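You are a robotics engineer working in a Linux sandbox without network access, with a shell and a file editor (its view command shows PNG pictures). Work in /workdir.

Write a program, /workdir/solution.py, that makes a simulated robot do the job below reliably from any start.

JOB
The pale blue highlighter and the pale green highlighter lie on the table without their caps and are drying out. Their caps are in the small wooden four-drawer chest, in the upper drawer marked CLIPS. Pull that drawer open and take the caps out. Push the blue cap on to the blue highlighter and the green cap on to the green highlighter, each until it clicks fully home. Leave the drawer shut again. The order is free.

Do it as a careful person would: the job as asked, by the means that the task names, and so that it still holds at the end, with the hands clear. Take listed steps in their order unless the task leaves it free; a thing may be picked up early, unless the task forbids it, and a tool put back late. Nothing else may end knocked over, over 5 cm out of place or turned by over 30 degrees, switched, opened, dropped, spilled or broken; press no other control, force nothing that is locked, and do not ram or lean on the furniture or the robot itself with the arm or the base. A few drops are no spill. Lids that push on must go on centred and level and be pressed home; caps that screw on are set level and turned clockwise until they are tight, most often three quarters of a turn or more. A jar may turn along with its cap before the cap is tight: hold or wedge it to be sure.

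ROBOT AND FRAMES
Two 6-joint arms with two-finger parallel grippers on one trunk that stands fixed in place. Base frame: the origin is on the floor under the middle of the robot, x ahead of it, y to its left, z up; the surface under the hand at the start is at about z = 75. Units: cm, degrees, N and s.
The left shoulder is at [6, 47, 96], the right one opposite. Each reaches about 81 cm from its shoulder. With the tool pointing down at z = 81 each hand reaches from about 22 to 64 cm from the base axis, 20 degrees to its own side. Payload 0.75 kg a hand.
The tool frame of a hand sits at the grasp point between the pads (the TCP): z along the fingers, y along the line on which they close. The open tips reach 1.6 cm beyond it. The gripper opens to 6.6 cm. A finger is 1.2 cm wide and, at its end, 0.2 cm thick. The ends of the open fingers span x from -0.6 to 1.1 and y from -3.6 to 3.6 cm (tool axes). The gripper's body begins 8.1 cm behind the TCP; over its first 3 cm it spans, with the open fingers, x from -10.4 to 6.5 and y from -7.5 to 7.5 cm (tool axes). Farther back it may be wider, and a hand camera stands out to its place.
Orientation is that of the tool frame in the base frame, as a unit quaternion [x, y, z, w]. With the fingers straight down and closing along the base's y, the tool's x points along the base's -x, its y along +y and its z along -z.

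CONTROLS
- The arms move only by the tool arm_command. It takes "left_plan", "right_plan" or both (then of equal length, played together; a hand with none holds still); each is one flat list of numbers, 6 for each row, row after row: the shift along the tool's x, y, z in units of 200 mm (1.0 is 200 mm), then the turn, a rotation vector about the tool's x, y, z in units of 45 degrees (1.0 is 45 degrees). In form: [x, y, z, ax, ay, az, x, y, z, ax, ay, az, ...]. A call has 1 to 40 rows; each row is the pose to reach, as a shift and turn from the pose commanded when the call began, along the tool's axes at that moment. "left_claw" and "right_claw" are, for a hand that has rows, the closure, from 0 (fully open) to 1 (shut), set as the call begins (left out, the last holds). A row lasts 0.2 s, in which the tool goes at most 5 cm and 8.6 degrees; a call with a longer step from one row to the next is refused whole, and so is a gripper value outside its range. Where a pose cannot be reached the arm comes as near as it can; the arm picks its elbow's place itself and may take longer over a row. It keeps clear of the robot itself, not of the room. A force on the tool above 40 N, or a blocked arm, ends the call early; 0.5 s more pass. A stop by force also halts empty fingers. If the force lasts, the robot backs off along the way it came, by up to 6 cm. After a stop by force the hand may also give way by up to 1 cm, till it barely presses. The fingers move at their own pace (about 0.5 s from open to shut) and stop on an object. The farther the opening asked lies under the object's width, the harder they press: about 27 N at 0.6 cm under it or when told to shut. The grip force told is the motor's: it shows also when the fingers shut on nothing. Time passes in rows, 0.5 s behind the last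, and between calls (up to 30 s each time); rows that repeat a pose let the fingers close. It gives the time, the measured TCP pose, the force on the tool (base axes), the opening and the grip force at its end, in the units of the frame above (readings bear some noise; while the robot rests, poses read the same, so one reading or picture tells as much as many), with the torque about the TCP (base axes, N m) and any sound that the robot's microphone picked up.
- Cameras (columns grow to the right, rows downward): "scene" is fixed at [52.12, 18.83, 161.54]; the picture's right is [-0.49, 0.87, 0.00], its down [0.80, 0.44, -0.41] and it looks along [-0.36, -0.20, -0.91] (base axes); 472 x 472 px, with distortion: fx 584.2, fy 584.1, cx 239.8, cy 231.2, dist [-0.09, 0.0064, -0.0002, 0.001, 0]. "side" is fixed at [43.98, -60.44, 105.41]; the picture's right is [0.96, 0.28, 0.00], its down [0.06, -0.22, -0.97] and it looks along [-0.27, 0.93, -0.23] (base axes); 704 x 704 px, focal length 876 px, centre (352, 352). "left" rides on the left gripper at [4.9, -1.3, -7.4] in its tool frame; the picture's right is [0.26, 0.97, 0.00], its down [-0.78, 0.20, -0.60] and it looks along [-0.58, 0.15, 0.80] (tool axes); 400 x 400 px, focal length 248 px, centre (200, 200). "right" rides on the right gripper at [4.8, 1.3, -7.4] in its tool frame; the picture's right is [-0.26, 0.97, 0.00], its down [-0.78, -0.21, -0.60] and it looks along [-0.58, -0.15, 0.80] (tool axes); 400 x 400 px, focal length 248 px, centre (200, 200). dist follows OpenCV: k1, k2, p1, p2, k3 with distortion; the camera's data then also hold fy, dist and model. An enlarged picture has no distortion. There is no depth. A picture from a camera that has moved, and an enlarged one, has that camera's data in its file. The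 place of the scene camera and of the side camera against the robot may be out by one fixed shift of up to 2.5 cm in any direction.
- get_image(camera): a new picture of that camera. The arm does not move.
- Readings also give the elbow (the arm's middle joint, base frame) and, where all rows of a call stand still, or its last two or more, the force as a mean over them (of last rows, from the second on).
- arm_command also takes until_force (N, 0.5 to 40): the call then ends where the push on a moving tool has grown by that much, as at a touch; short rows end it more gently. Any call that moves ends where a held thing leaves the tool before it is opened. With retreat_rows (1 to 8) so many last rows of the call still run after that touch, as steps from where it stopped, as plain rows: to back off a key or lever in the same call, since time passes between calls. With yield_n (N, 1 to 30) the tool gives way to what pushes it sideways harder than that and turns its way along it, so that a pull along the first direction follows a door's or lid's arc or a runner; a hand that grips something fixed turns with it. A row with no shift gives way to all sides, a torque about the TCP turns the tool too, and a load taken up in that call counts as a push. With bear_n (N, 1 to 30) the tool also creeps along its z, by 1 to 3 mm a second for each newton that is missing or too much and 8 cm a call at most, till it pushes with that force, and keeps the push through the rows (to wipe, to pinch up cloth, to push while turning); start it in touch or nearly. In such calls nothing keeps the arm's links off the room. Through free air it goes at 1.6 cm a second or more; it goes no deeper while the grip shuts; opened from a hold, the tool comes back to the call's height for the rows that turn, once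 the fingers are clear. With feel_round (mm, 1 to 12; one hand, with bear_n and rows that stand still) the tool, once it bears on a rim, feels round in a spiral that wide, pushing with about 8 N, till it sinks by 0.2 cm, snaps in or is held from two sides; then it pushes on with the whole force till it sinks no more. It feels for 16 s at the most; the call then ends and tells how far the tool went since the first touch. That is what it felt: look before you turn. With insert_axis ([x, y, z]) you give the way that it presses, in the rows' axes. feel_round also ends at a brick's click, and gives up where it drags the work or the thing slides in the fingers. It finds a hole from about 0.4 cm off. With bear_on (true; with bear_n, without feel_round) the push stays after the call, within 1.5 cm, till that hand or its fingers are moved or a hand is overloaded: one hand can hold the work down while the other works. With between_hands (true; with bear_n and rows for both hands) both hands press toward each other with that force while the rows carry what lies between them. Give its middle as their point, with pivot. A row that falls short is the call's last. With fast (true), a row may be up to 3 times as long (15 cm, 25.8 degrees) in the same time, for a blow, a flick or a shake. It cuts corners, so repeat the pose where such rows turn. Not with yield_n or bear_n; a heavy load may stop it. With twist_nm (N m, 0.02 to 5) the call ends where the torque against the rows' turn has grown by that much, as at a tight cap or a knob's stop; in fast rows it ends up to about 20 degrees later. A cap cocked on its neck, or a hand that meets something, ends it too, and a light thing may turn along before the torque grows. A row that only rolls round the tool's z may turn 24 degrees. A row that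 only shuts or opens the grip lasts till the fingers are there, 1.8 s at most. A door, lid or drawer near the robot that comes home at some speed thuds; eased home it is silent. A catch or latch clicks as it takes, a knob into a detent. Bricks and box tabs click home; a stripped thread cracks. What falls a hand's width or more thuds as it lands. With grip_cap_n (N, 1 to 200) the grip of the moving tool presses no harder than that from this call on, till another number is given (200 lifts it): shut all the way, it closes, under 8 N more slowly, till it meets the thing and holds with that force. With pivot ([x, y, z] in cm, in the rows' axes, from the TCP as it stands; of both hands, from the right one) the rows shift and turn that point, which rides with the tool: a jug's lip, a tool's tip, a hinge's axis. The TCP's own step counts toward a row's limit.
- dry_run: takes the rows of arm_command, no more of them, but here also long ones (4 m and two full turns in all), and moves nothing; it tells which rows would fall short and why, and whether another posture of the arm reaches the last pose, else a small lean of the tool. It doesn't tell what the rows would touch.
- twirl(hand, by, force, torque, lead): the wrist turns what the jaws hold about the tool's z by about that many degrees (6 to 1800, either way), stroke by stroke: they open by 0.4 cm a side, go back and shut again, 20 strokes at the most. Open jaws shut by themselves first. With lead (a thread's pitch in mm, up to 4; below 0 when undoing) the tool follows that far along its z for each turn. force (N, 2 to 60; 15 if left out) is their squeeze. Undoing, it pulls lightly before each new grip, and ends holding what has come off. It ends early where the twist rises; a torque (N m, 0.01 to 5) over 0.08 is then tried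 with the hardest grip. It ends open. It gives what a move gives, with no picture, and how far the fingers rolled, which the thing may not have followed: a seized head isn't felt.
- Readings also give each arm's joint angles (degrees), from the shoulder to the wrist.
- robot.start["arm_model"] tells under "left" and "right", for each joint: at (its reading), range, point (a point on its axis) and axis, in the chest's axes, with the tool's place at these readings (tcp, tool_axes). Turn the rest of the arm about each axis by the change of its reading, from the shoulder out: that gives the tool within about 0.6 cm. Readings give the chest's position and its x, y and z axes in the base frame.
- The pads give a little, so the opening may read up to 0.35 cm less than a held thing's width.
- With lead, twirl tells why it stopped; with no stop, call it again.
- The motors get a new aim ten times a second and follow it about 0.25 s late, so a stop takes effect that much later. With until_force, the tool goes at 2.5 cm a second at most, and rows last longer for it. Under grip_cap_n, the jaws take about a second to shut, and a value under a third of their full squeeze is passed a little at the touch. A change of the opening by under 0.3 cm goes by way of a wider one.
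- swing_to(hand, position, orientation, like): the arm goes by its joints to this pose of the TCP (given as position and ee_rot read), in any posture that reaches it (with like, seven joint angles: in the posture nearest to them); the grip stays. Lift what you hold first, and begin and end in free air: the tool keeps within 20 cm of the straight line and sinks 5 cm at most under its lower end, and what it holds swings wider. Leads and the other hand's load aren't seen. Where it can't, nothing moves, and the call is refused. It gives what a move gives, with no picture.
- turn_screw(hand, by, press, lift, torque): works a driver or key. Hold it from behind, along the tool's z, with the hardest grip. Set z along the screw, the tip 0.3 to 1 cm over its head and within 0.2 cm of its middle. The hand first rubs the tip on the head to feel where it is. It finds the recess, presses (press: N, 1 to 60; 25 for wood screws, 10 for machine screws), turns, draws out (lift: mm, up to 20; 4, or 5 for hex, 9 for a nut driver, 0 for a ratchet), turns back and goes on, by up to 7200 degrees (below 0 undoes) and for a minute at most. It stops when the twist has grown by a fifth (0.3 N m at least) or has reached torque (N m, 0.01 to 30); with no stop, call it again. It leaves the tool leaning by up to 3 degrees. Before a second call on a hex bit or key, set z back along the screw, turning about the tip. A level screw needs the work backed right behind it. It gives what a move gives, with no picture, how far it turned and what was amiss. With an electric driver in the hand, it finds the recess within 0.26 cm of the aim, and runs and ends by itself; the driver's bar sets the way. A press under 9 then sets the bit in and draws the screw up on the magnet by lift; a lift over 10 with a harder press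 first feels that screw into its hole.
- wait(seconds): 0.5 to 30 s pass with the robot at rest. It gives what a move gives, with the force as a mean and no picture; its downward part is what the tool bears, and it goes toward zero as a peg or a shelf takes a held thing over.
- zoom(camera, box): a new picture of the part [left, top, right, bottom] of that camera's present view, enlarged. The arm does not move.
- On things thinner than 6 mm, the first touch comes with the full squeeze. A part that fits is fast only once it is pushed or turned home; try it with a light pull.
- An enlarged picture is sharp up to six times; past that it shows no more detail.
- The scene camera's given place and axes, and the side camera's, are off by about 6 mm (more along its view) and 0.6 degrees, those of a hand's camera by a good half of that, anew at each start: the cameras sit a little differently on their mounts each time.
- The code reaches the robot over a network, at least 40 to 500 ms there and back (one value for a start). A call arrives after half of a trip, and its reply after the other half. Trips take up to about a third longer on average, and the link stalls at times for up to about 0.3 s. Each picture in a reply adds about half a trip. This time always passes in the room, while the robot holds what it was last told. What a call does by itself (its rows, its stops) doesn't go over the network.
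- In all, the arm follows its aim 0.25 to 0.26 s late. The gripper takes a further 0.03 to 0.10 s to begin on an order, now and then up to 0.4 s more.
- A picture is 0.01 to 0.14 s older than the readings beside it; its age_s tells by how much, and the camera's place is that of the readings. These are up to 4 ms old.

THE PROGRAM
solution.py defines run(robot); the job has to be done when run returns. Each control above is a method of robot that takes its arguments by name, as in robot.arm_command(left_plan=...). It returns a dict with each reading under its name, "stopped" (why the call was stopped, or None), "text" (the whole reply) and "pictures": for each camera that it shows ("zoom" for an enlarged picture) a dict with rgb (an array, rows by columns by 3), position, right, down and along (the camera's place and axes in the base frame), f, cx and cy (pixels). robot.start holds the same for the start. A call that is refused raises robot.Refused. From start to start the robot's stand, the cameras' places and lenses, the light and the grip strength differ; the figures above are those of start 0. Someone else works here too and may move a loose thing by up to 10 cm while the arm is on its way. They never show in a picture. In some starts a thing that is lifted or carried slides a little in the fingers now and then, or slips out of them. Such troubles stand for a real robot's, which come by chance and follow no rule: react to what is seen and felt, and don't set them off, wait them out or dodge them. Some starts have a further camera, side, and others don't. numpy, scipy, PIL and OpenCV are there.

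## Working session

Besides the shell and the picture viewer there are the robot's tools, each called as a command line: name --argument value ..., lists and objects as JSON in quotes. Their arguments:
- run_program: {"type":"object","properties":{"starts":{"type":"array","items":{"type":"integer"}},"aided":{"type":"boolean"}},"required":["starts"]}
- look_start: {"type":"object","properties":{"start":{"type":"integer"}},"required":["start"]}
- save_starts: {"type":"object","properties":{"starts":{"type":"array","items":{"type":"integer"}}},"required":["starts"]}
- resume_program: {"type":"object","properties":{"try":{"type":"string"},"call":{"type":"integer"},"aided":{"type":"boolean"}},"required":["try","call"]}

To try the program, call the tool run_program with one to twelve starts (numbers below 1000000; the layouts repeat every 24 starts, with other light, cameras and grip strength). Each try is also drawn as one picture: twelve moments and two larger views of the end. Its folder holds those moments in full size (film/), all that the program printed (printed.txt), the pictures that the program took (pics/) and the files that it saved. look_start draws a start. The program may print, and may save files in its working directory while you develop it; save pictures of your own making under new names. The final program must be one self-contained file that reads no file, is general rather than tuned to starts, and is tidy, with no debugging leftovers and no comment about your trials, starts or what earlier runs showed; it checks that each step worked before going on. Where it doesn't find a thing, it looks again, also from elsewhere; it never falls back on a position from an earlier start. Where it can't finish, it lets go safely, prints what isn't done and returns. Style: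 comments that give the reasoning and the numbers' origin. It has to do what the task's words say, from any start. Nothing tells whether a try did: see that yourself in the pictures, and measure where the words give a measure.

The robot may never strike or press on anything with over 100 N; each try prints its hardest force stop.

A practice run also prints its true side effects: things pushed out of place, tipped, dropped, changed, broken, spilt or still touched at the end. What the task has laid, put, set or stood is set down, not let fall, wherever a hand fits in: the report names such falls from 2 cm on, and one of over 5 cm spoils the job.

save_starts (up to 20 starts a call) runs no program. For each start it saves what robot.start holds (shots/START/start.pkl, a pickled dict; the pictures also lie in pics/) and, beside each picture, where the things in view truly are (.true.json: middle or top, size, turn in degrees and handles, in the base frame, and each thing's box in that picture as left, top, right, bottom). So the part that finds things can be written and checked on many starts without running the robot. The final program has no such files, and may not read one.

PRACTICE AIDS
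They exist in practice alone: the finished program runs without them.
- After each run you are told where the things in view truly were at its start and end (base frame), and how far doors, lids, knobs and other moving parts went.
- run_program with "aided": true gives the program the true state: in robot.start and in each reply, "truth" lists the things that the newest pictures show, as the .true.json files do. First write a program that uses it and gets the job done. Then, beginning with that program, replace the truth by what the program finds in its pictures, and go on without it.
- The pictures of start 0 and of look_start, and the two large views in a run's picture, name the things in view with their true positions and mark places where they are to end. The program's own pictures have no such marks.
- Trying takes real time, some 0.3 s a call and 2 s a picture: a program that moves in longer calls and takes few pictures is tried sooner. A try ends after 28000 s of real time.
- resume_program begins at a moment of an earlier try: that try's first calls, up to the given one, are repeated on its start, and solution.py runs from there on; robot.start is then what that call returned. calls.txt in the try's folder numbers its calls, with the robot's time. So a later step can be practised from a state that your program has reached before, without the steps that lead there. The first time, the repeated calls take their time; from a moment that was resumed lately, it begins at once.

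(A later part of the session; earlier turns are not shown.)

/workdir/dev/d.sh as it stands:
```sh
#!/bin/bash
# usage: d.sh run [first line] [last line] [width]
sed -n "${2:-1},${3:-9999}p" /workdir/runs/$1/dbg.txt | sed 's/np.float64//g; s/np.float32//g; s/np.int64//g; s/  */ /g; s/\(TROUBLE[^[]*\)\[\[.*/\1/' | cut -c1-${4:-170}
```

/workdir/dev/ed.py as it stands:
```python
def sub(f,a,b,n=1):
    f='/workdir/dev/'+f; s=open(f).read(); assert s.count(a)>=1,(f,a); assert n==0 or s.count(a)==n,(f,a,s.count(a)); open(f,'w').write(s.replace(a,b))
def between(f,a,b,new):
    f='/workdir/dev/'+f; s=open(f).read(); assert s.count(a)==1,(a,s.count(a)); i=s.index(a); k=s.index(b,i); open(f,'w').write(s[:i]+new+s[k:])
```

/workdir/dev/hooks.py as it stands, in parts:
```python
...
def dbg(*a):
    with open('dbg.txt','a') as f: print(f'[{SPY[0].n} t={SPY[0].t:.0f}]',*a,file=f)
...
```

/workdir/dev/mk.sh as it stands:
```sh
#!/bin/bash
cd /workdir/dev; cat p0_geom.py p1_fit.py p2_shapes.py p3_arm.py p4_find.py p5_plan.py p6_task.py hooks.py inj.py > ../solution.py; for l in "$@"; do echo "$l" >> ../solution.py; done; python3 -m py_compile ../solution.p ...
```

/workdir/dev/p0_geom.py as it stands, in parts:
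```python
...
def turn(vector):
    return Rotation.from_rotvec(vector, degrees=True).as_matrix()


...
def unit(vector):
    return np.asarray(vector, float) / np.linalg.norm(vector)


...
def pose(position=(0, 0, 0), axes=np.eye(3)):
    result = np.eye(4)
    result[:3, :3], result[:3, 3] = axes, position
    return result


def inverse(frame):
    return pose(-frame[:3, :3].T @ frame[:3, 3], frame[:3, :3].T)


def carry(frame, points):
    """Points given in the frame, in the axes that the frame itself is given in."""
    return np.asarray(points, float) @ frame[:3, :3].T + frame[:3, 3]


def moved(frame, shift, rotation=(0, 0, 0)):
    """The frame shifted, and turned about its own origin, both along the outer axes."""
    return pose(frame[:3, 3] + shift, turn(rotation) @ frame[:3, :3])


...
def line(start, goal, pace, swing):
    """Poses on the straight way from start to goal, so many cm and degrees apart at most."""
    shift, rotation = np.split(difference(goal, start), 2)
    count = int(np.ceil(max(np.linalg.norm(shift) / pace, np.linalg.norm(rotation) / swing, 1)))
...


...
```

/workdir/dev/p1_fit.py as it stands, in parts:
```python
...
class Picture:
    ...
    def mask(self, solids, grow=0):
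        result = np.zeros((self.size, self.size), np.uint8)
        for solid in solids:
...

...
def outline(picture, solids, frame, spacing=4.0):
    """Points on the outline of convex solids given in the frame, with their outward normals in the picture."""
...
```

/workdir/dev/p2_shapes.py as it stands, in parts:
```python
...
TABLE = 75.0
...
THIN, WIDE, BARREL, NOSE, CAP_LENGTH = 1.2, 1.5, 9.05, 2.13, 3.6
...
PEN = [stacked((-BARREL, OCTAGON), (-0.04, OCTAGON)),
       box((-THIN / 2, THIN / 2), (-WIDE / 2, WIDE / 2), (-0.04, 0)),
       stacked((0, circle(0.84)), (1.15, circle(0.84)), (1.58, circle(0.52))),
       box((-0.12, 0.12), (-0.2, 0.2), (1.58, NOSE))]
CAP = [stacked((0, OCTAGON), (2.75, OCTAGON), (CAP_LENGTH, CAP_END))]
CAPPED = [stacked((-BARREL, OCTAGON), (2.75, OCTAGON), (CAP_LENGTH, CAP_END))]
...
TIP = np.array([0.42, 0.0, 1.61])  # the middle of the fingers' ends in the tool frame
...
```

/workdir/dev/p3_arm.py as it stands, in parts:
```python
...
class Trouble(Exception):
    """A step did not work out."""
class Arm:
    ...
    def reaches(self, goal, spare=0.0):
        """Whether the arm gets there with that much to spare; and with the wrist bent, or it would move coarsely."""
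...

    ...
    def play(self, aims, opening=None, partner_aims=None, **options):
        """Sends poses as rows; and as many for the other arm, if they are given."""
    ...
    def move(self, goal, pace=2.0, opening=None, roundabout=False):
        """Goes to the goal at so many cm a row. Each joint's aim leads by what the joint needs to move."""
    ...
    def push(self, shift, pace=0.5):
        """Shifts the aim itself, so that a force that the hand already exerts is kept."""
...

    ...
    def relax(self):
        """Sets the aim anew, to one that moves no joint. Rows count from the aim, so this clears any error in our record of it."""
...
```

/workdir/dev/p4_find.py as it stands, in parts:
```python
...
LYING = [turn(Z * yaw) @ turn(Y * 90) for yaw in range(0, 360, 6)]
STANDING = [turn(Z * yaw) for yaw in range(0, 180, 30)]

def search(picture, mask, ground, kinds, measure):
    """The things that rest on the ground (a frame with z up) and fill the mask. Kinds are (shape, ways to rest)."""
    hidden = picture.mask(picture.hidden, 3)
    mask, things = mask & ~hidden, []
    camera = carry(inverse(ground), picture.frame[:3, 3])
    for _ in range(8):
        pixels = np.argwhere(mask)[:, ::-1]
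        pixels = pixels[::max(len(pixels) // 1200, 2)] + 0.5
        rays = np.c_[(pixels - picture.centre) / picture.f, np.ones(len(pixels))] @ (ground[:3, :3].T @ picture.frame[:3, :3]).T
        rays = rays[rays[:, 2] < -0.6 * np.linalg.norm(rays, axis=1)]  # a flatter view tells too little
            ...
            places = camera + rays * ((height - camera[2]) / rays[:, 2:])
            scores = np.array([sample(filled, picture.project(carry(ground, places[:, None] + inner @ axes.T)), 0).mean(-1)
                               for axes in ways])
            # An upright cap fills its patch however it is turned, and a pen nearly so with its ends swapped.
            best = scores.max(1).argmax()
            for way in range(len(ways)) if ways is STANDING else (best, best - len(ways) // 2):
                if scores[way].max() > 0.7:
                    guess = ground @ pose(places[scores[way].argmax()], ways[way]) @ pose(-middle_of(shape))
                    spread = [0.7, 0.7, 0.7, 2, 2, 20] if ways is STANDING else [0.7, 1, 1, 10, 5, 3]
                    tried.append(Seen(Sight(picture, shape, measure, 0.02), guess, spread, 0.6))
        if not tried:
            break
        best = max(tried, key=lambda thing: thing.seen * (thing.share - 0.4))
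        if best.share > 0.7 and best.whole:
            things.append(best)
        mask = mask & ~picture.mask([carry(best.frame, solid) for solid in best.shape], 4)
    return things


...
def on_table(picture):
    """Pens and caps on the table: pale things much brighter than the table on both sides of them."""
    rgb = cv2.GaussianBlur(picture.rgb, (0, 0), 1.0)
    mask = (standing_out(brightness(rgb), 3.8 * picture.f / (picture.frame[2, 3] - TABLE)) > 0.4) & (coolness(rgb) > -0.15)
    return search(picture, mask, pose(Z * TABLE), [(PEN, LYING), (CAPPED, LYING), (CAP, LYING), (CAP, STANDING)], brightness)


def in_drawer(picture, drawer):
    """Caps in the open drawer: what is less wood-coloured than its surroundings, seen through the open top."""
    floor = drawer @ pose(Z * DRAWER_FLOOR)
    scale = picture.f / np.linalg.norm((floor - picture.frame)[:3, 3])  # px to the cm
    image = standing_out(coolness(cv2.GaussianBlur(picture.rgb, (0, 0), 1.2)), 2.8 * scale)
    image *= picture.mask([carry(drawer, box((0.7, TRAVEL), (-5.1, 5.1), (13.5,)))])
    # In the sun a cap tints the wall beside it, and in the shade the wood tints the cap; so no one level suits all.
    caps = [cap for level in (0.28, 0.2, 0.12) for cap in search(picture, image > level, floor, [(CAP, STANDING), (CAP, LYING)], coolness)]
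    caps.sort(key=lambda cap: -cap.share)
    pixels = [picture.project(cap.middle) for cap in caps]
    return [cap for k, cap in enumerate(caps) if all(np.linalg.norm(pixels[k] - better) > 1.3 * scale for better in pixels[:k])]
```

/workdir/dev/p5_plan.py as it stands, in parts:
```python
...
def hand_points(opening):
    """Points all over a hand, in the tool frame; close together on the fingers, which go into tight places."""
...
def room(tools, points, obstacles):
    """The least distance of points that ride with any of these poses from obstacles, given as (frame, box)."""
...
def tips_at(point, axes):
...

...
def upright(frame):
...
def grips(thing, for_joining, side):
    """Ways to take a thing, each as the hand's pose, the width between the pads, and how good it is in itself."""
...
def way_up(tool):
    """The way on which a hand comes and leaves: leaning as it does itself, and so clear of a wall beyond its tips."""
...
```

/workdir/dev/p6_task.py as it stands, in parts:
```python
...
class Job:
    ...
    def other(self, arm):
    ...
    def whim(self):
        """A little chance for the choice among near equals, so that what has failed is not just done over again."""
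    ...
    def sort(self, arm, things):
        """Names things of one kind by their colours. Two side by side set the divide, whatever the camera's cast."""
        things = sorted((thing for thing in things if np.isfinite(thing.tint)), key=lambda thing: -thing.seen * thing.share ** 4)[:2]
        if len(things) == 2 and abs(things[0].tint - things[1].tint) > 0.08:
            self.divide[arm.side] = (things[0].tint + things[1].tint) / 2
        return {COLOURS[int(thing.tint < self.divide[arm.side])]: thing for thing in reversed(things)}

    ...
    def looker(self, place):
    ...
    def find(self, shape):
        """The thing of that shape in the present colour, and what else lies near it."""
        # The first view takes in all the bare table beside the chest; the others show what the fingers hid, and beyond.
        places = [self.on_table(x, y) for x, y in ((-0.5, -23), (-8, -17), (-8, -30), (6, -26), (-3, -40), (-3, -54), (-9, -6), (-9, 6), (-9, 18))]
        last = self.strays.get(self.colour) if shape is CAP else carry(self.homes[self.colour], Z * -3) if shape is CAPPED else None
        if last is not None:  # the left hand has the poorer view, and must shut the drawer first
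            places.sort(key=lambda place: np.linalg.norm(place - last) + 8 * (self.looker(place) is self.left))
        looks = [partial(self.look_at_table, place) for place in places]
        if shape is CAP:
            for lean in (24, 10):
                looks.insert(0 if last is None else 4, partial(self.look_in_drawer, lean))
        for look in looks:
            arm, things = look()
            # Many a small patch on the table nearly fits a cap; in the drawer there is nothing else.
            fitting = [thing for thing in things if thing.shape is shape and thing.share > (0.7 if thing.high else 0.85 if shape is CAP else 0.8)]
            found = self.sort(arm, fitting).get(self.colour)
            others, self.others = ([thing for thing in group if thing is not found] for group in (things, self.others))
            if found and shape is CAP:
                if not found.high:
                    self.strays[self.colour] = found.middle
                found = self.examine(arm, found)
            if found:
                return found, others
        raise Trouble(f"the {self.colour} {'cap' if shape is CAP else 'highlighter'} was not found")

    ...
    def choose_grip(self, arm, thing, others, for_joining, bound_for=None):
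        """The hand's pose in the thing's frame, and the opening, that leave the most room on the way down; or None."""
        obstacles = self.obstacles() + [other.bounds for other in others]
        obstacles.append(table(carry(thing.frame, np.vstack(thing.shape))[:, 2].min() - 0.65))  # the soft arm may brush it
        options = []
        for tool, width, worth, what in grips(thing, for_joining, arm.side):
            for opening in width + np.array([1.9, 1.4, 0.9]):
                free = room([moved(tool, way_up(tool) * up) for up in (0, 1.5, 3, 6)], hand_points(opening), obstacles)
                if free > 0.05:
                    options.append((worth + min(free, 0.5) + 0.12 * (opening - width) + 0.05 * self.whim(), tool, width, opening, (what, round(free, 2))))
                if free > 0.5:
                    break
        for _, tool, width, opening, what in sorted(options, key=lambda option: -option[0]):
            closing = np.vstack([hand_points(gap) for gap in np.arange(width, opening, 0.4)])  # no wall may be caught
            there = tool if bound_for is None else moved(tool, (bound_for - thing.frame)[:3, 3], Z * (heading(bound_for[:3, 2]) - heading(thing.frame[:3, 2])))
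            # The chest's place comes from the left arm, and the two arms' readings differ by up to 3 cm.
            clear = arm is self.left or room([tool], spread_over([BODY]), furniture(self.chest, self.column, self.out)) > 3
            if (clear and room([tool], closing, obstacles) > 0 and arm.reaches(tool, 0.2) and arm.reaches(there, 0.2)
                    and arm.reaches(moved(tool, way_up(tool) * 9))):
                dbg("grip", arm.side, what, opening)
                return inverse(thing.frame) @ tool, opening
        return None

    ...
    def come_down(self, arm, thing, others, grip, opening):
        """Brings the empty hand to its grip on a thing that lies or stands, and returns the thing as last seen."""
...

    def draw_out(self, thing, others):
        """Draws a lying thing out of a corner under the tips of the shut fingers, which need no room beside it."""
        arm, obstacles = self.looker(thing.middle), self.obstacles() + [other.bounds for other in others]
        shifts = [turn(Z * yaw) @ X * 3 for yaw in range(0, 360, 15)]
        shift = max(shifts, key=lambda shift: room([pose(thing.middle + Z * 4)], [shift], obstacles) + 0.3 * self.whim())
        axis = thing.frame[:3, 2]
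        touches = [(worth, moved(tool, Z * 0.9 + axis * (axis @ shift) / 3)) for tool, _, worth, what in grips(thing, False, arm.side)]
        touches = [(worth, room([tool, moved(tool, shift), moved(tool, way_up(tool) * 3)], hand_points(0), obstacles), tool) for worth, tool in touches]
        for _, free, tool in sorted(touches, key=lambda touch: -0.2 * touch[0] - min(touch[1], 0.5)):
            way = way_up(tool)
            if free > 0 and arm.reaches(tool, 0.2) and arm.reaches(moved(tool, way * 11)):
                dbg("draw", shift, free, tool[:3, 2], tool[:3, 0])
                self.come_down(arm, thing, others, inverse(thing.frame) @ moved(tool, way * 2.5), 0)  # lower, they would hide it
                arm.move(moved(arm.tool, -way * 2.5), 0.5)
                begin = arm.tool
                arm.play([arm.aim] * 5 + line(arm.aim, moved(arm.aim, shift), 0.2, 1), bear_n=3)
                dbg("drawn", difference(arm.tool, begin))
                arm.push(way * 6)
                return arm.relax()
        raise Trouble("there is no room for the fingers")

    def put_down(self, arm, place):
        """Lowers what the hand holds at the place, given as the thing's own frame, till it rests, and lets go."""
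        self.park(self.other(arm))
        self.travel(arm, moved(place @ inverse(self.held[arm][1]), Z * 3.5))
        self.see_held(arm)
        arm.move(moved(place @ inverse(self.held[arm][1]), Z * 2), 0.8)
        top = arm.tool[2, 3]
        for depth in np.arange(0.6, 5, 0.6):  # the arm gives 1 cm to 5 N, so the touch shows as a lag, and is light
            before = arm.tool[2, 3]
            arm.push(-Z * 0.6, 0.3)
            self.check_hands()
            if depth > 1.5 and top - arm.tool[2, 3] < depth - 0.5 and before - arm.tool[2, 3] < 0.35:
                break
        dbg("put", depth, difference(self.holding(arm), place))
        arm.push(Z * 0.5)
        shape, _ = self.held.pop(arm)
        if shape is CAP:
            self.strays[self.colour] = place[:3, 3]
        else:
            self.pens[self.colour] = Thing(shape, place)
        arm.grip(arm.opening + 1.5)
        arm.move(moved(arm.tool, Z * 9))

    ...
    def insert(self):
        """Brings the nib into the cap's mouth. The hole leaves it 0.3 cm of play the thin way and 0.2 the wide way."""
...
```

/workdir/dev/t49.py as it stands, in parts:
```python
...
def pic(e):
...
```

View /workdir/pics/m.png

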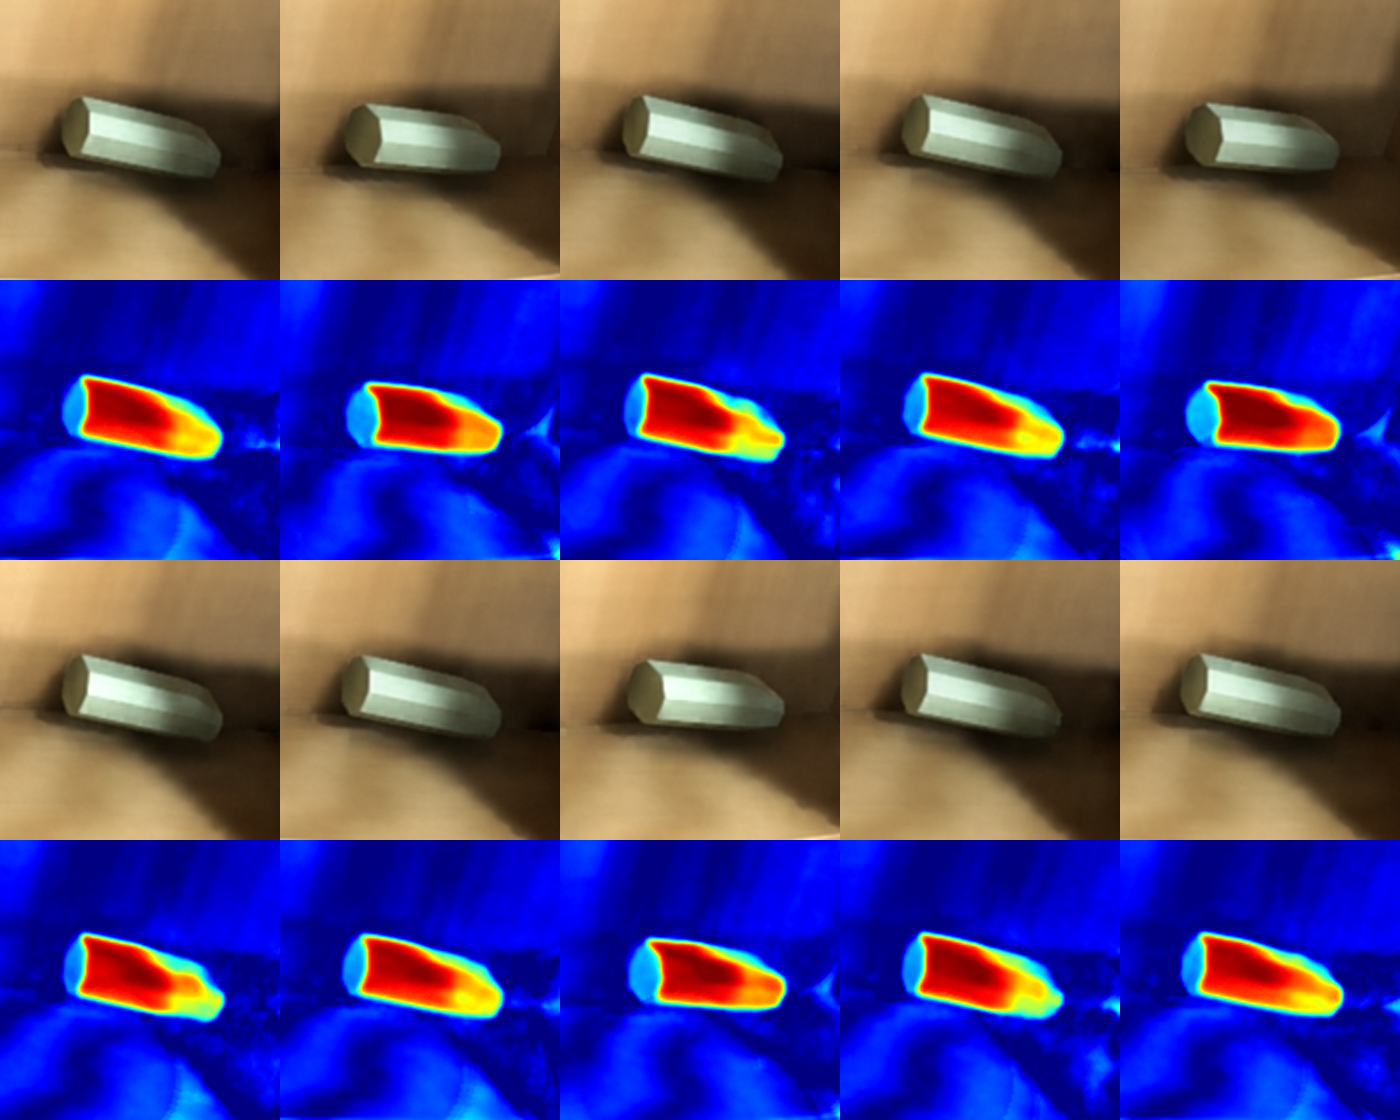

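```bash
cd /workdir/dev; cat > /tmp/e.py <<'E'
import sys; sys.path.insert(0,'/workdir/dev')
from ed import *
sub('p4_find.py','''def search(picture, mask, ground, kinds, measure):
    """The things that rest on the ground (a frame with z up) and fill the mask. Kinds are (shape, ways to rest)."""''','''def search(picture, mask, ground, give, kinds, measure):
    """The things that fill the mask and rest on the ground: a frame with z up, which may be off by give. Kinds are
    given as (shape, ways to rest)."""''')
sub('p4_find.py','spread = [0.7, 0.7, 0.7, 2, 2, 20] if ways is STANDING else [0.7, 1, 1, 10, 5, 3]','spread = [0.7, 0.7, give, 2, 2, 20] if ways is STANDING else [give, 1, 1, 10, 7 * give, 3]')
sub('p4_find.py','if best.share > 0.7 and best.whole:','if best.share > 0.35 and best.whole:')
sub('p4_find.py','''    return search(picture, mask, pose(Z * TABLE), [(PEN, LYING), (CAPPED, LYING), (CAP, LYING), (CAP, STANDING)], brightness)''',
'''    things = search(picture, mask, pose(Z * TABLE), 0.7, [(PEN, LYING), (CAPPED, LYING), (CAP, LYING), (CAP, STANDING)], brightness)
    return [thing for thing in things if thing.share > 0.7]''')
sub('p4_find.py','search(picture, image > level, floor, [','search(picture, image > level, floor, 0.08, [')
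E
python3 /tmp/e.py; cat > t62.py <<'E'
exec(open('t49.py').read().split('for th in')[0]); bad=[]; sh=[]; t=time.time(); P=[]
for e in D:
    caps=in_drawer(pic(e),e[7]); sh+=[c.share for c in caps]; P+=[carry(inverse(e[7]),c.middle) for c in caps if upright(c.frame)]
    if len(caps)!=e[8] or any(not upright(c.frame) or c.share<.75 for c in caps): print(e[0],e[1],e[8],[(float(round(c.share,2)),carry(inverse(e[7]),c.middle).round(1),bool(upright(c.frame)),round(c.tint,2)) for c in caps])
P=np.array(P); g=P[:,1]<-2; print(len(D),np.sort(sh)[:30],(time.time()-t)/len(D),P[g].mean(0),P[g].std(0),P[~g].mean(0),P[~g].std(0))
E
python3 t62.py
```

```text
025_start1 198 1 [(0.92, array([ 7.5, -4.2, 10. ]), True, np.float32(-0.16)), (0.45, array([10.6, -8.3,  8.8]), False, np.float32(-0.32))]
025_start13 90 2 [(1.0, array([ 7.5, -0.2, 10. ]), True, np.float32(0.02)), (0.85, array([ 7.5, -4.1, 10. ]), True, np.float32(-0.19)), (0.43, array([10.7, -8.7,  8.8]), False, np.float32(-0.38))]
026_start13 220 1 [(0.94, array([ 7.6, -4.2, 10. ]), True, np.float32(-0.21)), (0.35, array([10.5, -8.4,  8.8]), False, np.float32(-0.39))]
027_start1 75 2 [(0.98, array([ 7.5, -0.2, 10. ]), True, np.float32(0.07)), (0.82, array([ 7.5, -4.1, 10. ]), True, np.float32(-0.15)), (0.37, array([10.5, -8.7,  8.8]), False, np.float32(-0.32))]
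027_start1 346 1 [(0.88, array([ 7.5, -4.2, 10. ]), True, np.float32(-0.18)), (0.44, array([10.5, -8.3,  8.8]), False, np.float32(-0.34))]
028_start1 312 1 [(0.98, array([ 7.5, -4.2, 10. ]), True, np.float32(-0.2)), (0.39, array([10.2, -8.2,  8.8]), False, np.float32(-0.35))]
028_start13 411 1 [(0.81, array([ 7.5, -4.2, 10. ]), True, np.float32(-0.23)), (0.38, array([10.7, -8.6,  8.8]), False, np.float32(-0.39))]
029_start7 64 2 [(1.0, array([ 7.6, -0.3, 10. ]), True, np.float32(0.07)), (0.96, array([ 7.6, -4.2, 10. ]), True, np.float32(-0.15)), (0.43, array([10.1, -7.9,  8.8]), False, np.float32(-0.34))]
030_start100 83 2 [(1.0, array([ 7.5, -0.2, 10. ]), True, np.float32(0.06)), (0.98, array([ 7.5, -4.2, 10. ]), True, np.float32(-0.15)), (0.41, array([ 1.7,  3.8, 10. ]), True, np.float32(-0.3))]
030_start102 80 2 [(1.0, array([ 7.6, -0.3, 10. ]), True, np.float32(0.05)), (0.98, array([ 7.6, -4.2, 10. ]), True, np.float32(-0.2)), (0.38, array([10.3, -8.3,  8.8]), False, np.float32(-0.39))]
030_start104 167 1 [(0.98, array([ 7.6, -4.2, 10. ]), True, np.float32(-0.12)), (0.43, array([ 1.8,  3.5, 10. ]), True, np.float32(-0.37))]
031_start120 165 1 [(0.98, array([ 7.6, -4.3, 10. ]), True, np.float32(-0.2)), (0.45, array([ 9.8, -7.9,  8.8]), False, np.float32(-0.37))]
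031_start121 66 2 [(1.0, array([ 7.5, -0.2, 10. ]), True, np.float32(0.06)), (1.0, array([ 7.6, -4.2, 10. ]), True, np.float32(-0.19)), (0.44, array([10.1, -8.2,  8.8]), False, np.float32(-0.38))]
031_start121 169 1 [(1.0, array([ 7.6, -4.2, 10. ]), True, np.float32(-0.2)), (0.42, array([10.7, -8.3,  8.8]), False, np.float32(-0.38))]
031_start123 72 2 [(1.0, array([ 7.5, -0.2, 10. ]), True, np.float32(0.03)), (0.98, array([ 7.5, -4.2, 10. ]), True, np.float32(-0.08)), (0.36, array([ 5.2, -7.7,  8.8]), False, np.float32(-0.22))]
032_start125 67 2 [(0.98, array([ 7.6, -4.2, 10. ]), True, np.float32(-0.21)), (0.96, array([ 7.6, -0.2, 10. ]), True, np.float32(0.02)), (0.41, array([ 5.1, -7.6,  8.8]), False, np.float32(-0.31))]
032_start129 193 1 [(0.46, array([ 8.8, -4.5,  8.8]), False, np.float32(-0.22))]
032_start129 197 1 [(0.47, array([ 8.9, -4.5,  8.8]), False, np.float32(-0.22))]
032_start129 299 1 [(0.57, array([ 8.8, -4.3,  8.8]), False, np.float32(-0.21))]
032_start129 306 1 [(0.48, array([ 8.8, -4.4,  8.8]), False, np.float32(-0.21))]
032_start129 310 1 [(0.48, array([ 8.8, -4.5,  8.8]), False, np.float32(-0.22))]
032_start129 432 1 [(0.5, array([ 8.8, -4.4,  8.8]), False, np.float32(-0.23))]
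032_start129 439 1 [(0.5, array([ 8.8, -4.4,  8.8]), False, np.float32(-0.21))]
032_start129 443 1 [(0.51, array([ 8.8, -4.4,  8.8]), False, np.float32(-0.25))]
032_start129 568 1 [(0.57, array([ 8.8, -4.3,  8.8]), False, np.float32(-0.21))]
032_start129 575 1 [(0.48, array([ 8.7, -4.4,  8.8]), False, np.float32(-0.21))]
032_start129 579 1 [(0.44, array([ 8.9, -4.2,  8.8]), False, np.float32(-0.23))]
032_start133 200 1 [(0.98, array([ 7.5, -4.2, 10. ]), True, np.float32(-0.25)), (0.43, array([10.7, -8.1,  8.8]), False, np.float32(-0.45))]
155 [0.35 0.36 0.37 0.38 0.38 0.39 0.41 0.41 0.42 0.43 0.43 0.43 0.43 0.44 0.44 0.44 0.45 0.45 0.46 0.47 0.48 0.48 0.48 0.5  0.5  0.51 0.57 0.57 0.77 0.78] 1.422544728555987 [ 7.53 -4.21 10.01] [0.08 0.04 0.  ] [ 7.36 -0.11 10.  ] [0.99 0.66 0.  ]
```

```bash
cd /workdir/dev; cat > /tmp/e.py <<'E'
import sys; sys.path.insert(0,'/workdir/dev')
from ed import *
sub('p4_find.py','''    caps.sort(key=lambda cap: -cap.share)
''','''    # Of a lying cap, one end is in its own shade and has no outline.
    caps = [cap for cap in caps if (cap.share > 0.7 or not upright(cap.frame)) and abs(carry(inverse(floor), cap.middle)[1]) < 5]
    caps.sort(key=lambda cap: -cap.share)
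''')
sub('p6_task.py','''thing.share > (0.7 if thing.high else 0.85 if shape is CAP else 0.8)]''','''(thing.high or thing.share > (0.85 if shape is CAP else 0.8))]''')
sub('p6_task.py','''        if len(things) == 2 and abs(things[0].tint - things[1].tint) > 0.08:''','''        if len(things) == 2 and min(thing.share for thing in things) > 0.7 and abs(things[0].tint - things[1].tint) > 0.08:''')
E
python3 /tmp/e.py; ./mk.sh '_resume("032_start129",187,"green",["blue"])'
```

```text
1948 ../solution.py
```

resume_program --try "032_start129" --call 187 --aided true

```text
start 129: the program ran to its end; ended at 599 s after 183 calls; force stops 0; side effects: highlighter green/cap tipped; highlighter green is still touched; picture: runs/034_start129/film.png
truly, at the start (base frame, cm): clips drawer middle [44.8, 10.6, 85.0], slid to 0.03 (shut 0.0, open 11.0); highlighter middle [33.0, -9.4, 75.6], turned -90.0 degrees; highlighter middle [43.0, -9.4, 75.6], turned -90.0 degrees; trinket dish middle [46.0, 11.7, 91.2], turned -90.0 degrees; dial middle [46.0, 22.2, 94.8], turned to 0.0 degrees (shut 0.0, open 355.0); timer middle [46.0, 22.2, 91.7], turned -90.0 degrees; tapes drawer middle [44.8, 22.8, 85.0], slid to 0.04 (shut 0.0, open 11.0); desk chest middle [46.0, 16.7, 82.5], turned -90.0 degrees; badges drawer middle [44.8, 10.6, 77.8], slid to 0.0 (shut 0.0, open 11.0); erasers drawer middle [44.8, 22.8, 77.8], slid to 0.0 (shut 0.0, open 11.0); zebra bookmark middle [58.3, -12.2, 76.5], turned -90.0 degrees; bird bookmark middle [60.2, -6.6, 76.5], turned -90.0 degrees; wrapped craft mat middle [58.1, -23.9, 75.1], turned -91.0 degrees; wrapped notebook middle [62.4, -10.1, 75.8], turned -90.0 degrees; glitter pen middle [61.8, -19.2, 75.6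], turned 180.0 degrees; pencil middle [64.2, -18.2, 75.4], turned -180.0 degrees
truly, at the end (base frame, cm): clips drawer middle [34.3, 10.2, 85.0], slid to 10.48 (shut 0.0, open 11.0); highlighter middle [33.2, -10.5, 75.6], turned -2.0 degrees; highlighter middle [42.3, -10.3, 76.0], turned 21.0 degrees; highlighter cap middle [35.2, 7.2, 83.8], turned 0.0 degrees; highlighter cap middle [33.3, -5.1, 75.6], turned -1.0 degrees; trinket dish middle [45.9, 11.6, 91.2], turned -89.0 degrees; zebra bookmark middle [58.3, -12.2, 76.5], turned -90.0 degrees; bird bookmark middle [60.2, -6.6, 76.5], turned -90.0 degrees; dial middle [45.7, 22.0, 94.8], turned to 0.0 degrees (shut 0.0, open 355.0); timer middle [45.7, 22.0, 91.7], turned -89.0 degrees; badges drawer middle [44.7, 10.4, 77.8], slid to 0.0 (shut 0.0, open 11.0); desk chest middle [45.8, 16.6, 82.5], turned -89.0 degrees; wrapped notebook middle [62.4, -10.1, 75.8], turned -90.0 degrees; tapes drawer middle [44.4, 22.6, 85.0], slid to 0.04 (shut 0.0, open 11.0); wrapped craft mat middle [58.1, -23.9, 75.1], turned -91.0 degrees; glitter pen middle [61.8, -19.2, 75.6], turned 180.0 degrees
truly, parts that move: clips drawer slides from 0 (shut) to 110 (open) mm: 0.3 at the start, 0.3 to 110 on the way, 104.8 at the end; dial turns from 0 (shut) to 355 (open) degrees: 0 at the start, 0 to 0 on the way, 0 at the end; tapes drawer slides from 0 (shut) to 110 (open) mm: 0.4 at the start, 0.4 to 0.4 on the way, 0.4 at the end; badges drawer slides from 0 (shut) to 110 (open) mm: 0 at the start, 0 to 0 on the way, 0 at the end; erasers drawer slides from 0 (shut) to 110 (open) mm: 0 at the start, 0 to 0.1 on the way, 0.1 at the end
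Setback: something is in the fingers' way.
Setback: something is in the fingers' way.
Setback: something is in the fingers' way.
Setback: something is in the fingers' way.
Not done: failed.
```

```bash
cd /workdir/dev; ./d.sh 034_start129 1 200 200 | grep -v "travel\|table" | head -90; ls ../runs/034_start129/dbg | head -50 | tr '\n' ' '
```

```text
[5 t=276] chest [35.42 17.34 73.85 -1.66 5.07 3.98] 10.9 0.95
[6 t=276] cap [ 8.83 -4.48 8.8 ] [-0.99 0.12 0.08] 0.46 -0.21
[7 t=276] examine [ 0. -0.01 -0.17] [ 0.99 -0.06 -0.09] 82 [0.55 0.6 0.66 0.55 0.6 0.54 0.98 0.66]
[7 t=276] draw [-1.5 2.6 0. ] 0.19027084351223778 [ 0.31 -0.28 -0.91] [-0.15 -0.96 0.24]
[10 t=289] track [35.43 6.75 83.56] 0.87 189 -0.25
[13 t=293] track [35.88 6.97 83.51] 0.77 235 -0.26
[13 t=293] miss [ 0.64 -0.7 -4.39] 5 [0.76 0.08 0.55]
[16 t=296] track [36.2 7.09 83.69] 0.79 302 -0.27
[16 t=296] miss [-0.01 -0.64 -2.04] 2.5 [ 0.05 -0.26 0.43]
[19 t=298] track [36.11 6.97 84.35] 0.67 331 -0.27
[19 t=298] miss [-0.19 -0.29 -1.84] 2.5 [-0.13 0.1 0.63]
[22 t=300] track [36.32 7.18 83.47] 0.85 279 -0.27
[22 t=300] miss [ 0.05 -0. -1.38] 0 [ 0.05 -0. -1.38]
[25 t=303] track [36.51 7.27 83.49] 0.83 258 -0.33
[25 t=303] miss [0.24 0.12 0.12] 0 [0.24 0.12 0.12]
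[28 t=305] track [36.52 7.25 83.52] 0.88 275 -0.29
[28 t=305] miss [ 0.04 -0. 0.05] 0 [ 0.04 -0. 0.05]
[30 t=313] drawn [-1.26 2.5 -0.63 0.13 0.04 0.27]
[36 t=326] chest [35.36 17.32 73.88 -1.57 5.15 3.92] 10.91 0.96
[37 t=326] cap [ 7.56 -3.44 8.79] [-0.98 -0.17 0.09] 0.61 -0.16
[38 t=326] examine [-0.02 -0.1 -0.07] [ 0.99 0.14 -0.1 ] 94 [0.55 0.66 0.7 0.55 0.79 0.6 0.92 0.7 ]
[38 t=326] draw [-0.78 2.9 0. ] 0.49870221376242796 [ 0.04 -0.26 -0.97] [-0.14 0.96 -0.26]
[41 t=334] track [33.88 7.11 84.16] 0.97 197 -0.14
[44 t=338] track [34.12 7.27 84.05] 0.97 252 -0.14
[44 t=338] miss [ 0.44 -0.63 -4.95] 5 [ 0.32 0.26 -0.03]
[47 t=340] track [34.47 7.38 84.08] 0.98 320 -0.17
[47 t=340] miss [ 0.41 -0.47 -2.16] 2.5 [ 0.34 -0.03 0.3 ]
[50 t=343] track [34.42 7.37 84.08] 0.98 320 -0.14
[50 t=343] miss [ 0.02 -0.43 -2.43] 2.5 [-0.04 0.01 0.03]
[53 t=346] track [34.72 7.5 84.1 ] 0.94 315 -0.16
[53 t=346] miss [ 0.07 -0.01 0.02] 0 [ 0.07 -0.01 0.02]
[55 t=353] drawn [-0.97 2.63 -1.39 0.62 0.67 -0.25]
[60 t=360] chest [35.35 17.35 73.89 -1.54 5.19 3.9 ] 10.9 0.96
[61 t=360] cap [ 7.25 -3.11 8.8 ] [ 0.98 0.19 -0.09] 0.95 -0.12
[62 t=360] examine [ 0.09 -0.13 -0.34] [ 0.98 0.19 -0.1 ] 138 [0.86 0.58 0.6 0.7 0.64 0.65 0.53 0.47]
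[62 t=360] grip left (((0.0), (15.0), (-30.0)), (0.09)) 2.4
[62 t=360] grip right (((0.0), (30.0), (0.0)), (0.91)) 3.4
[62 t=360] station left [ -2.6 -21.03 1.07] [ 0.32 0.94 -0.1 ] True 14
[66 t=387] track [34.71 8.59 83.2 ] 0.99 228 -0.15
[69 t=391] track [35.36 8.73 83.49] 0.97 214 -0.15
[69 t=391] miss [ 1.36 0.28 -4.53] 5 [0.73 0.07 0.43]
[72 t=394] track [35.65 8.7 83.6 ] 0.97 245 -0.16
[72 t=394] miss [ 0.26 -0.04 -2.51] 2.5 [-0.06 -0.15 -0.04]
[74 t=397] TROUBLE something is in the fingers' way 
[80 t=405] chest [35.39 17.34 73.88 -1.56 5.06 4.03] 10.46 0.95
[81 t=405] cap [ 7.18 -3.13 8.8 ] [-0.98 -0.19 0.09] 0.96 -0.13
[82 t=405] examine [ 0.15 -0.13 -0.32] [ 0.98 0.19 -0.1 ] 167 [0.67 0.64 0.55 0.47 0.9 0.61 0.5 0.68]
[82 t=405] grip left (((0.0), (15.0), (-30.0)), (0.09)) 2.4
[82 t=405] grip right (((0.0), (30.0), (0.0)), (0.91)) 3.4
[82 t=405] station left [ -2.6 -21.03 1.08] [ 0.32 0.94 -0.1 ] True 12
[86 t=431] track [35.18 8.59 83.21] 0.96 225 -0.16
[89 t=435] track [35.75 8.74 83.5 ] 0.96 212 -0.16
[89 t=435] miss [ 1.28 0.36 -4.55] 5 [0.64 0.15 0.4 ]
[92 t=438] track [36.03 8.71 83.56] 0.98 249 -0.17
[92 t=438] miss [ 0.42 -0.1 -2.56] 2.5 [ 0.1 -0.21 -0.08]
[95 t=440] track [36.07 8.73 83.61] 0.91 238 -0.18
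[95 t=440] miss [ 0.21 0.12 -2.45] 2.5 [-0.11 0.01 0.03]
[97 t=444] TROUBLE something is in the fingers' way 
[103 t=452] chest [35.35 17.24 73.91 -1.67 5.19 3.92] 10.04 0.96
[106 t=457] chest [35.73 19.34 72.97 0.42 5.41 5.52] 10.25 0.79
[109 t=462] chest [36.4 19.35 73.2 0.11 4.87 6.24] 10.23 1.0
[112 t=465] chest [36.75 19.33 73.44 0.05 4.68 6.59] 10.23 0.99
[115 t=467] chest [36.95 19.29 73.56 -0. 4.41 6.87] 10.23 0.94
[119 t=472] slid [-0.79 -0.02 0.01 0.11 0.01 0.03] 1.41
[123 t=477] chest [36.02 19.33 73.1 0.36 5.26 5.75] 10.98 0.85
[126 t=484] chest [35.51 17.18 73.87 -2. 5.29 3.84] 10.85 0.96
[127 t=484] cap [ 7.28 -3.13 8.8 ] [ 0.98 0.18 -0.1 ] 0.95 -0.12
[128 t=484] examine [ 0.06 -0.12 -0.23] [ 0.98 0.19 -0.1 ] 111 [0.9 0.56 0.61 0.71 0.62 0.66 0.54 0.55]
[128 t=484] grip left (((0.0), (15.0), (-30.0)), (0.1)) 2.4
[128 t=484] grip right (((0.0), (20.0), (0.0)), (0.99)) 3.4
[128 t=484] station left [ -2.59 -21.03 0.92] [ 0.32 0.94 -0.1 ] True 12
[133 t=511] track [34.77 8.59 83.19] 0.99 225 -0.17
[136 t=515] track [35.42 8.74 83.51] 0.97 213 -0.15
[136 t=515] miss [ 1.3 0.35 -4.55] 5 [0.67 0.13 0.41]
[139 t=518] track [35.72 8.7 83.55] 0.98 245 -0.16
[139 t=518] miss [ 0.31 -0.04 -2.54] 2.5 [-0.01 -0.15 -0.07]
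[141 t=521] TROUBLE something is in the fingers' way 
[147 t=529] chest [35.35 17.23 73.88 -1.67 5.18 3.89] 10.28 0.96
[150 t=535] chest [35.66 19.31 72.92 0.38 5.48 5.28] 10.43 0.81
[153 t=540] chest [36.44 19.38 73.23 0.16 4.75 6.22] 10.43 1.0
[156 t=542] chest [36.7 19.36 73.44 0.1 4.57 6.55] 10.43 1.0
[159 t=545] chest [37. 19.31 73.57 -0.06 4.24 6.77] 10.43 0.95
[163 t=550] slid [-0.62 -0.02 0.01 0.28 0.02 0.3 ] 1.41
[167 t=554] chest [36.02 19.38 73.08 0.32 5.22 5.92] 11.05 0.85
[170 t=561] chest [35.51 17.14 73.83 -2.02 5.28 3.85] 10.92 0.95
[171 t=561] cap [ 7.28 -3.11 8.81] [ 0.98 0.18 -0.1 ] 0.95 -0.16
[172 t=561] examine [ 0.05 -0.12 -0.23] [ 0.98 0.19 -0.1 ] 136 [0.94 0.64 0.59 0.72 0.6 0.67 0.53 0.44]
[172 t=561] grip left (((0.0), (15.0), (-30.0)), (0.1)) 2.4
[172 t=561] grip right (((0.0), (30.0), (0.0)), (0.91)) 3.4
[172 t=561] station left [ -2.59 -21.03 0.96] [ 0.32 0.94 -0.1 ] True 12
001_chest.jpg 002_cap.jpg 003_examine.jpg 004_track.jpg 005_track.jpg 006_track.jpg 007_track.jpg 008_track.jpg 009_track.jpg 010_track.jpg 011_chest.jpg 012_cap.jpg 013_examine.jpg 014_track.jpg 015_track.jpg 016_track.jpg 017_track.jpg 018_track.jpg 019_chest.jpg 020_cap.jpg 021_examine.jpg 022_track.jpg 023_track.jpg 024_track.jpg 025_chest.jpg 026_cap.jpg 027_examine.jpg 028_track.jpg 029_track.jpg 030_track.jpg 031_track.jpg 032_chest.jpg 033_chest.jpg 034_chest.jpg 035_chest.jpg 036_chest.jpg 037_chest.jpg 038_chest.jpg 039_chest.jpg 040_chest.jpg 041_chest.jpg 042_chest.jpg 043_chest.jpg 044_chest.jpg 045_chest.jpg 046_chest.jpg 047_chest.jpg 048_chest.jpg 049_chest.jpg 050_chest.jpg 
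```

```bash
cd /workdir/dev; cat > /tmp/e.py <<'E'
import sys; sys.path.insert(0,'/workdir/dev')
from ed import *
between('p6_task.py','    def draw_out(self','    def put_down(self','''    def draw_out(self, thing, others):
        """Draws a thing out of a corner under the tips of the shut fingers, which need no room beside it."""
        arm, obstacles = self.looker(thing.middle), self.obstacles() + [other.bounds for other in others]
        shift = max((turn(Z * yaw) @ X * 3 for yaw in range(0, 360, 15)),
                    key=lambda shift: room([pose(thing.middle + Z * 4)], [shift], obstacles) + 0.1 * self.whim())
        axis = thing.frame[:3, 2] * (1, 1, 0)
        along = axis * (axis @ unit(shift))
        top = thing.middle + Z * (CAP_LENGTH if upright(thing.frame) else THIN) / 2
        options = []
        # Lengthwise it slides, and is taken by the nearer end; crosswise it rolls away under the tips, so these start behind.
        for (tool, _, worth, _), behind in product(grips(thing, False, arm.side), (0, 0.25, 0.5)):
            tool = tips_at(top + along - behind * (unit(shift) - along), tool[:3, :3])
            free = room([tool, moved(tool, shift), moved(tool, way_up(tool) * 3)], hand_points(0), obstacles)
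            options += [(min(free, 0.4) + 0.2 * worth + 0.4 * behind, tool)] * int(free > 0)
        for _, tool in sorted(options, key=lambda option: -option[0]):
            way = way_up(tool)
            if arm.reaches(tool, 0.2) and arm.reaches(moved(tool, way * 11)):
                dbg("draw", shift, carry(tool, TIP) - top, tool[:3, 2], tool[:3, 0])
                self.come_down(arm, thing, others, inverse(thing.frame) @ moved(tool, way * 2.5), 0)  # lower, they would hide it
                arm.move(moved(arm.tool, -way * 2.5), 0.5)
                arm.play([arm.aim] * 5 + line(arm.aim, moved(arm.aim, shift), 0.2, 1), bear_n=2)
                dbg("drawn", carry(arm.tool, TIP) - top)
                arm.push(way * 6)
                return arm.relax()
        raise Trouble("there is no room for the fingers")

''')
sub('p6_task.py','''                if free > 0.05:
''','''                if free > (0.05 if upright(thing.frame) else 0.25):  # what lies can be drawn to a better place
''')
E
python3 /tmp/e.py; ./mk.sh '_resume("032_start129",187,"green",["blue"])'
```

```text
1953 ../solution.py
```

resume_program --try "032_start129" --call 187 --aided true

```text
start 129: the program ran to its end; ended at 727 s after 305 calls; force stops 0; side effects: none; picture: runs/035_start129/film.png
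truly, at the start (base frame, cm): clips drawer middle [44.8, 10.6, 85.0], slid to 0.03 (shut 0.0, open 11.0); highlighter middle [33.0, -9.4, 75.6], turned -90.0 degrees; highlighter middle [43.0, -9.4, 75.6], turned -90.0 degrees; trinket dish middle [46.0, 11.7, 91.2], turned -90.0 degrees; dial middle [46.0, 22.2, 94.8], turned to 0.0 degrees (shut 0.0, open 355.0); timer middle [46.0, 22.2, 91.7], turned -90.0 degrees; tapes drawer middle [44.8, 22.8, 85.0], slid to 0.04 (shut 0.0, open 11.0); desk chest middle [46.0, 16.7, 82.5], turned -90.0 degrees; badges drawer middle [44.8, 10.6, 77.8], slid to 0.0 (shut 0.0, open 11.0); erasers drawer middle [44.8, 22.8, 77.8], slid to 0.0 (shut 0.0, open 11.0); zebra bookmark middle [58.3, -12.2, 76.5], turned -90.0 degrees; bird bookmark middle [60.2, -6.6, 76.5], turned -90.0 degrees; wrapped craft mat middle [58.1, -23.9, 75.1], turned -91.0 degrees; wrapped notebook middle [62.4, -10.1, 75.8], turned -90.0 degrees; glitter pen middle [61.8, -19.2, 75.6], turned 180.0 degrees; pencil middle [64.2, -18.2, 75.4], turned -180.0 degrees
truly, at the end (base frame, cm): clips drawer middle [34.9, 10.2, 85.0], slid to 9.8 (shut 0.0, open 11.0); highlighter middle [33.2, -10.5, 75.6], turned -2.0 degrees; highlighter middle [42.9, -10.7, 75.6], turned -2.0 degrees; trinket dish middle [45.9, 11.6, 91.2], turned -89.0 degrees; dial middle [45.7, 22.0, 94.8], turned to 0.0 degrees (shut 0.0, open 355.0); timer middle [45.7, 22.0, 91.7], turned -89.0 degrees; tapes drawer middle [44.4, 22.6, 85.0], slid to 0.04 (shut 0.0, open 11.0); highlighter cap middle [43.0, -5.3, 75.6], turned -1.0 degrees; zebra bookmark middle [58.3, -12.2, 76.5], turned -90.0 degrees; desk chest middle [45.8, 16.5, 82.5], turned -89.0 degrees; bird bookmark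 middle [60.2, -6.6, 76.5], turned -90.0 degrees; highlighter cap middle [33.3, -5.1, 75.6], turned -1.0 degrees; wrapped notebook middle [62.4, -10.1, 75.8], turned -90.0 degrees; badges drawer middle [44.8, 10.4, 77.8], slid to 0.0 (shut 0.0, open 11.0); glitter pen middle [61.8, -19.2, 75.6], turned 180.0 degrees; wrapped craft mat middle [58.1, -23.9, 75.1], turned -91.0 degrees
truly, parts that move: clips drawer slides from 0 (shut) to 110 (open) mm: 0.3 at the start, 0.3 to 110 on the way, 98 at the end; dial turns from 0 (shut) to 355 (open) degrees: 0 at the start, 0 to 0 on the way, 0 at the end; tapes drawer slides from 0 (shut) to 110 (open) mm: 0.4 at the start, 0.4 to 0.4 on the way, 0.4 at the end; badges drawer slides from 0 (shut) to 110 (open) mm: 0 at the start, 0 to 0 on the way, 0 at the end; erasers drawer slides from 0 (shut) to 110 (open) mm: 0 at the start, 0 to 0 on the way, 0 at the end
Setback: it cannot be taken in the right grip.
Both caps are on and the drawer is shut.
```

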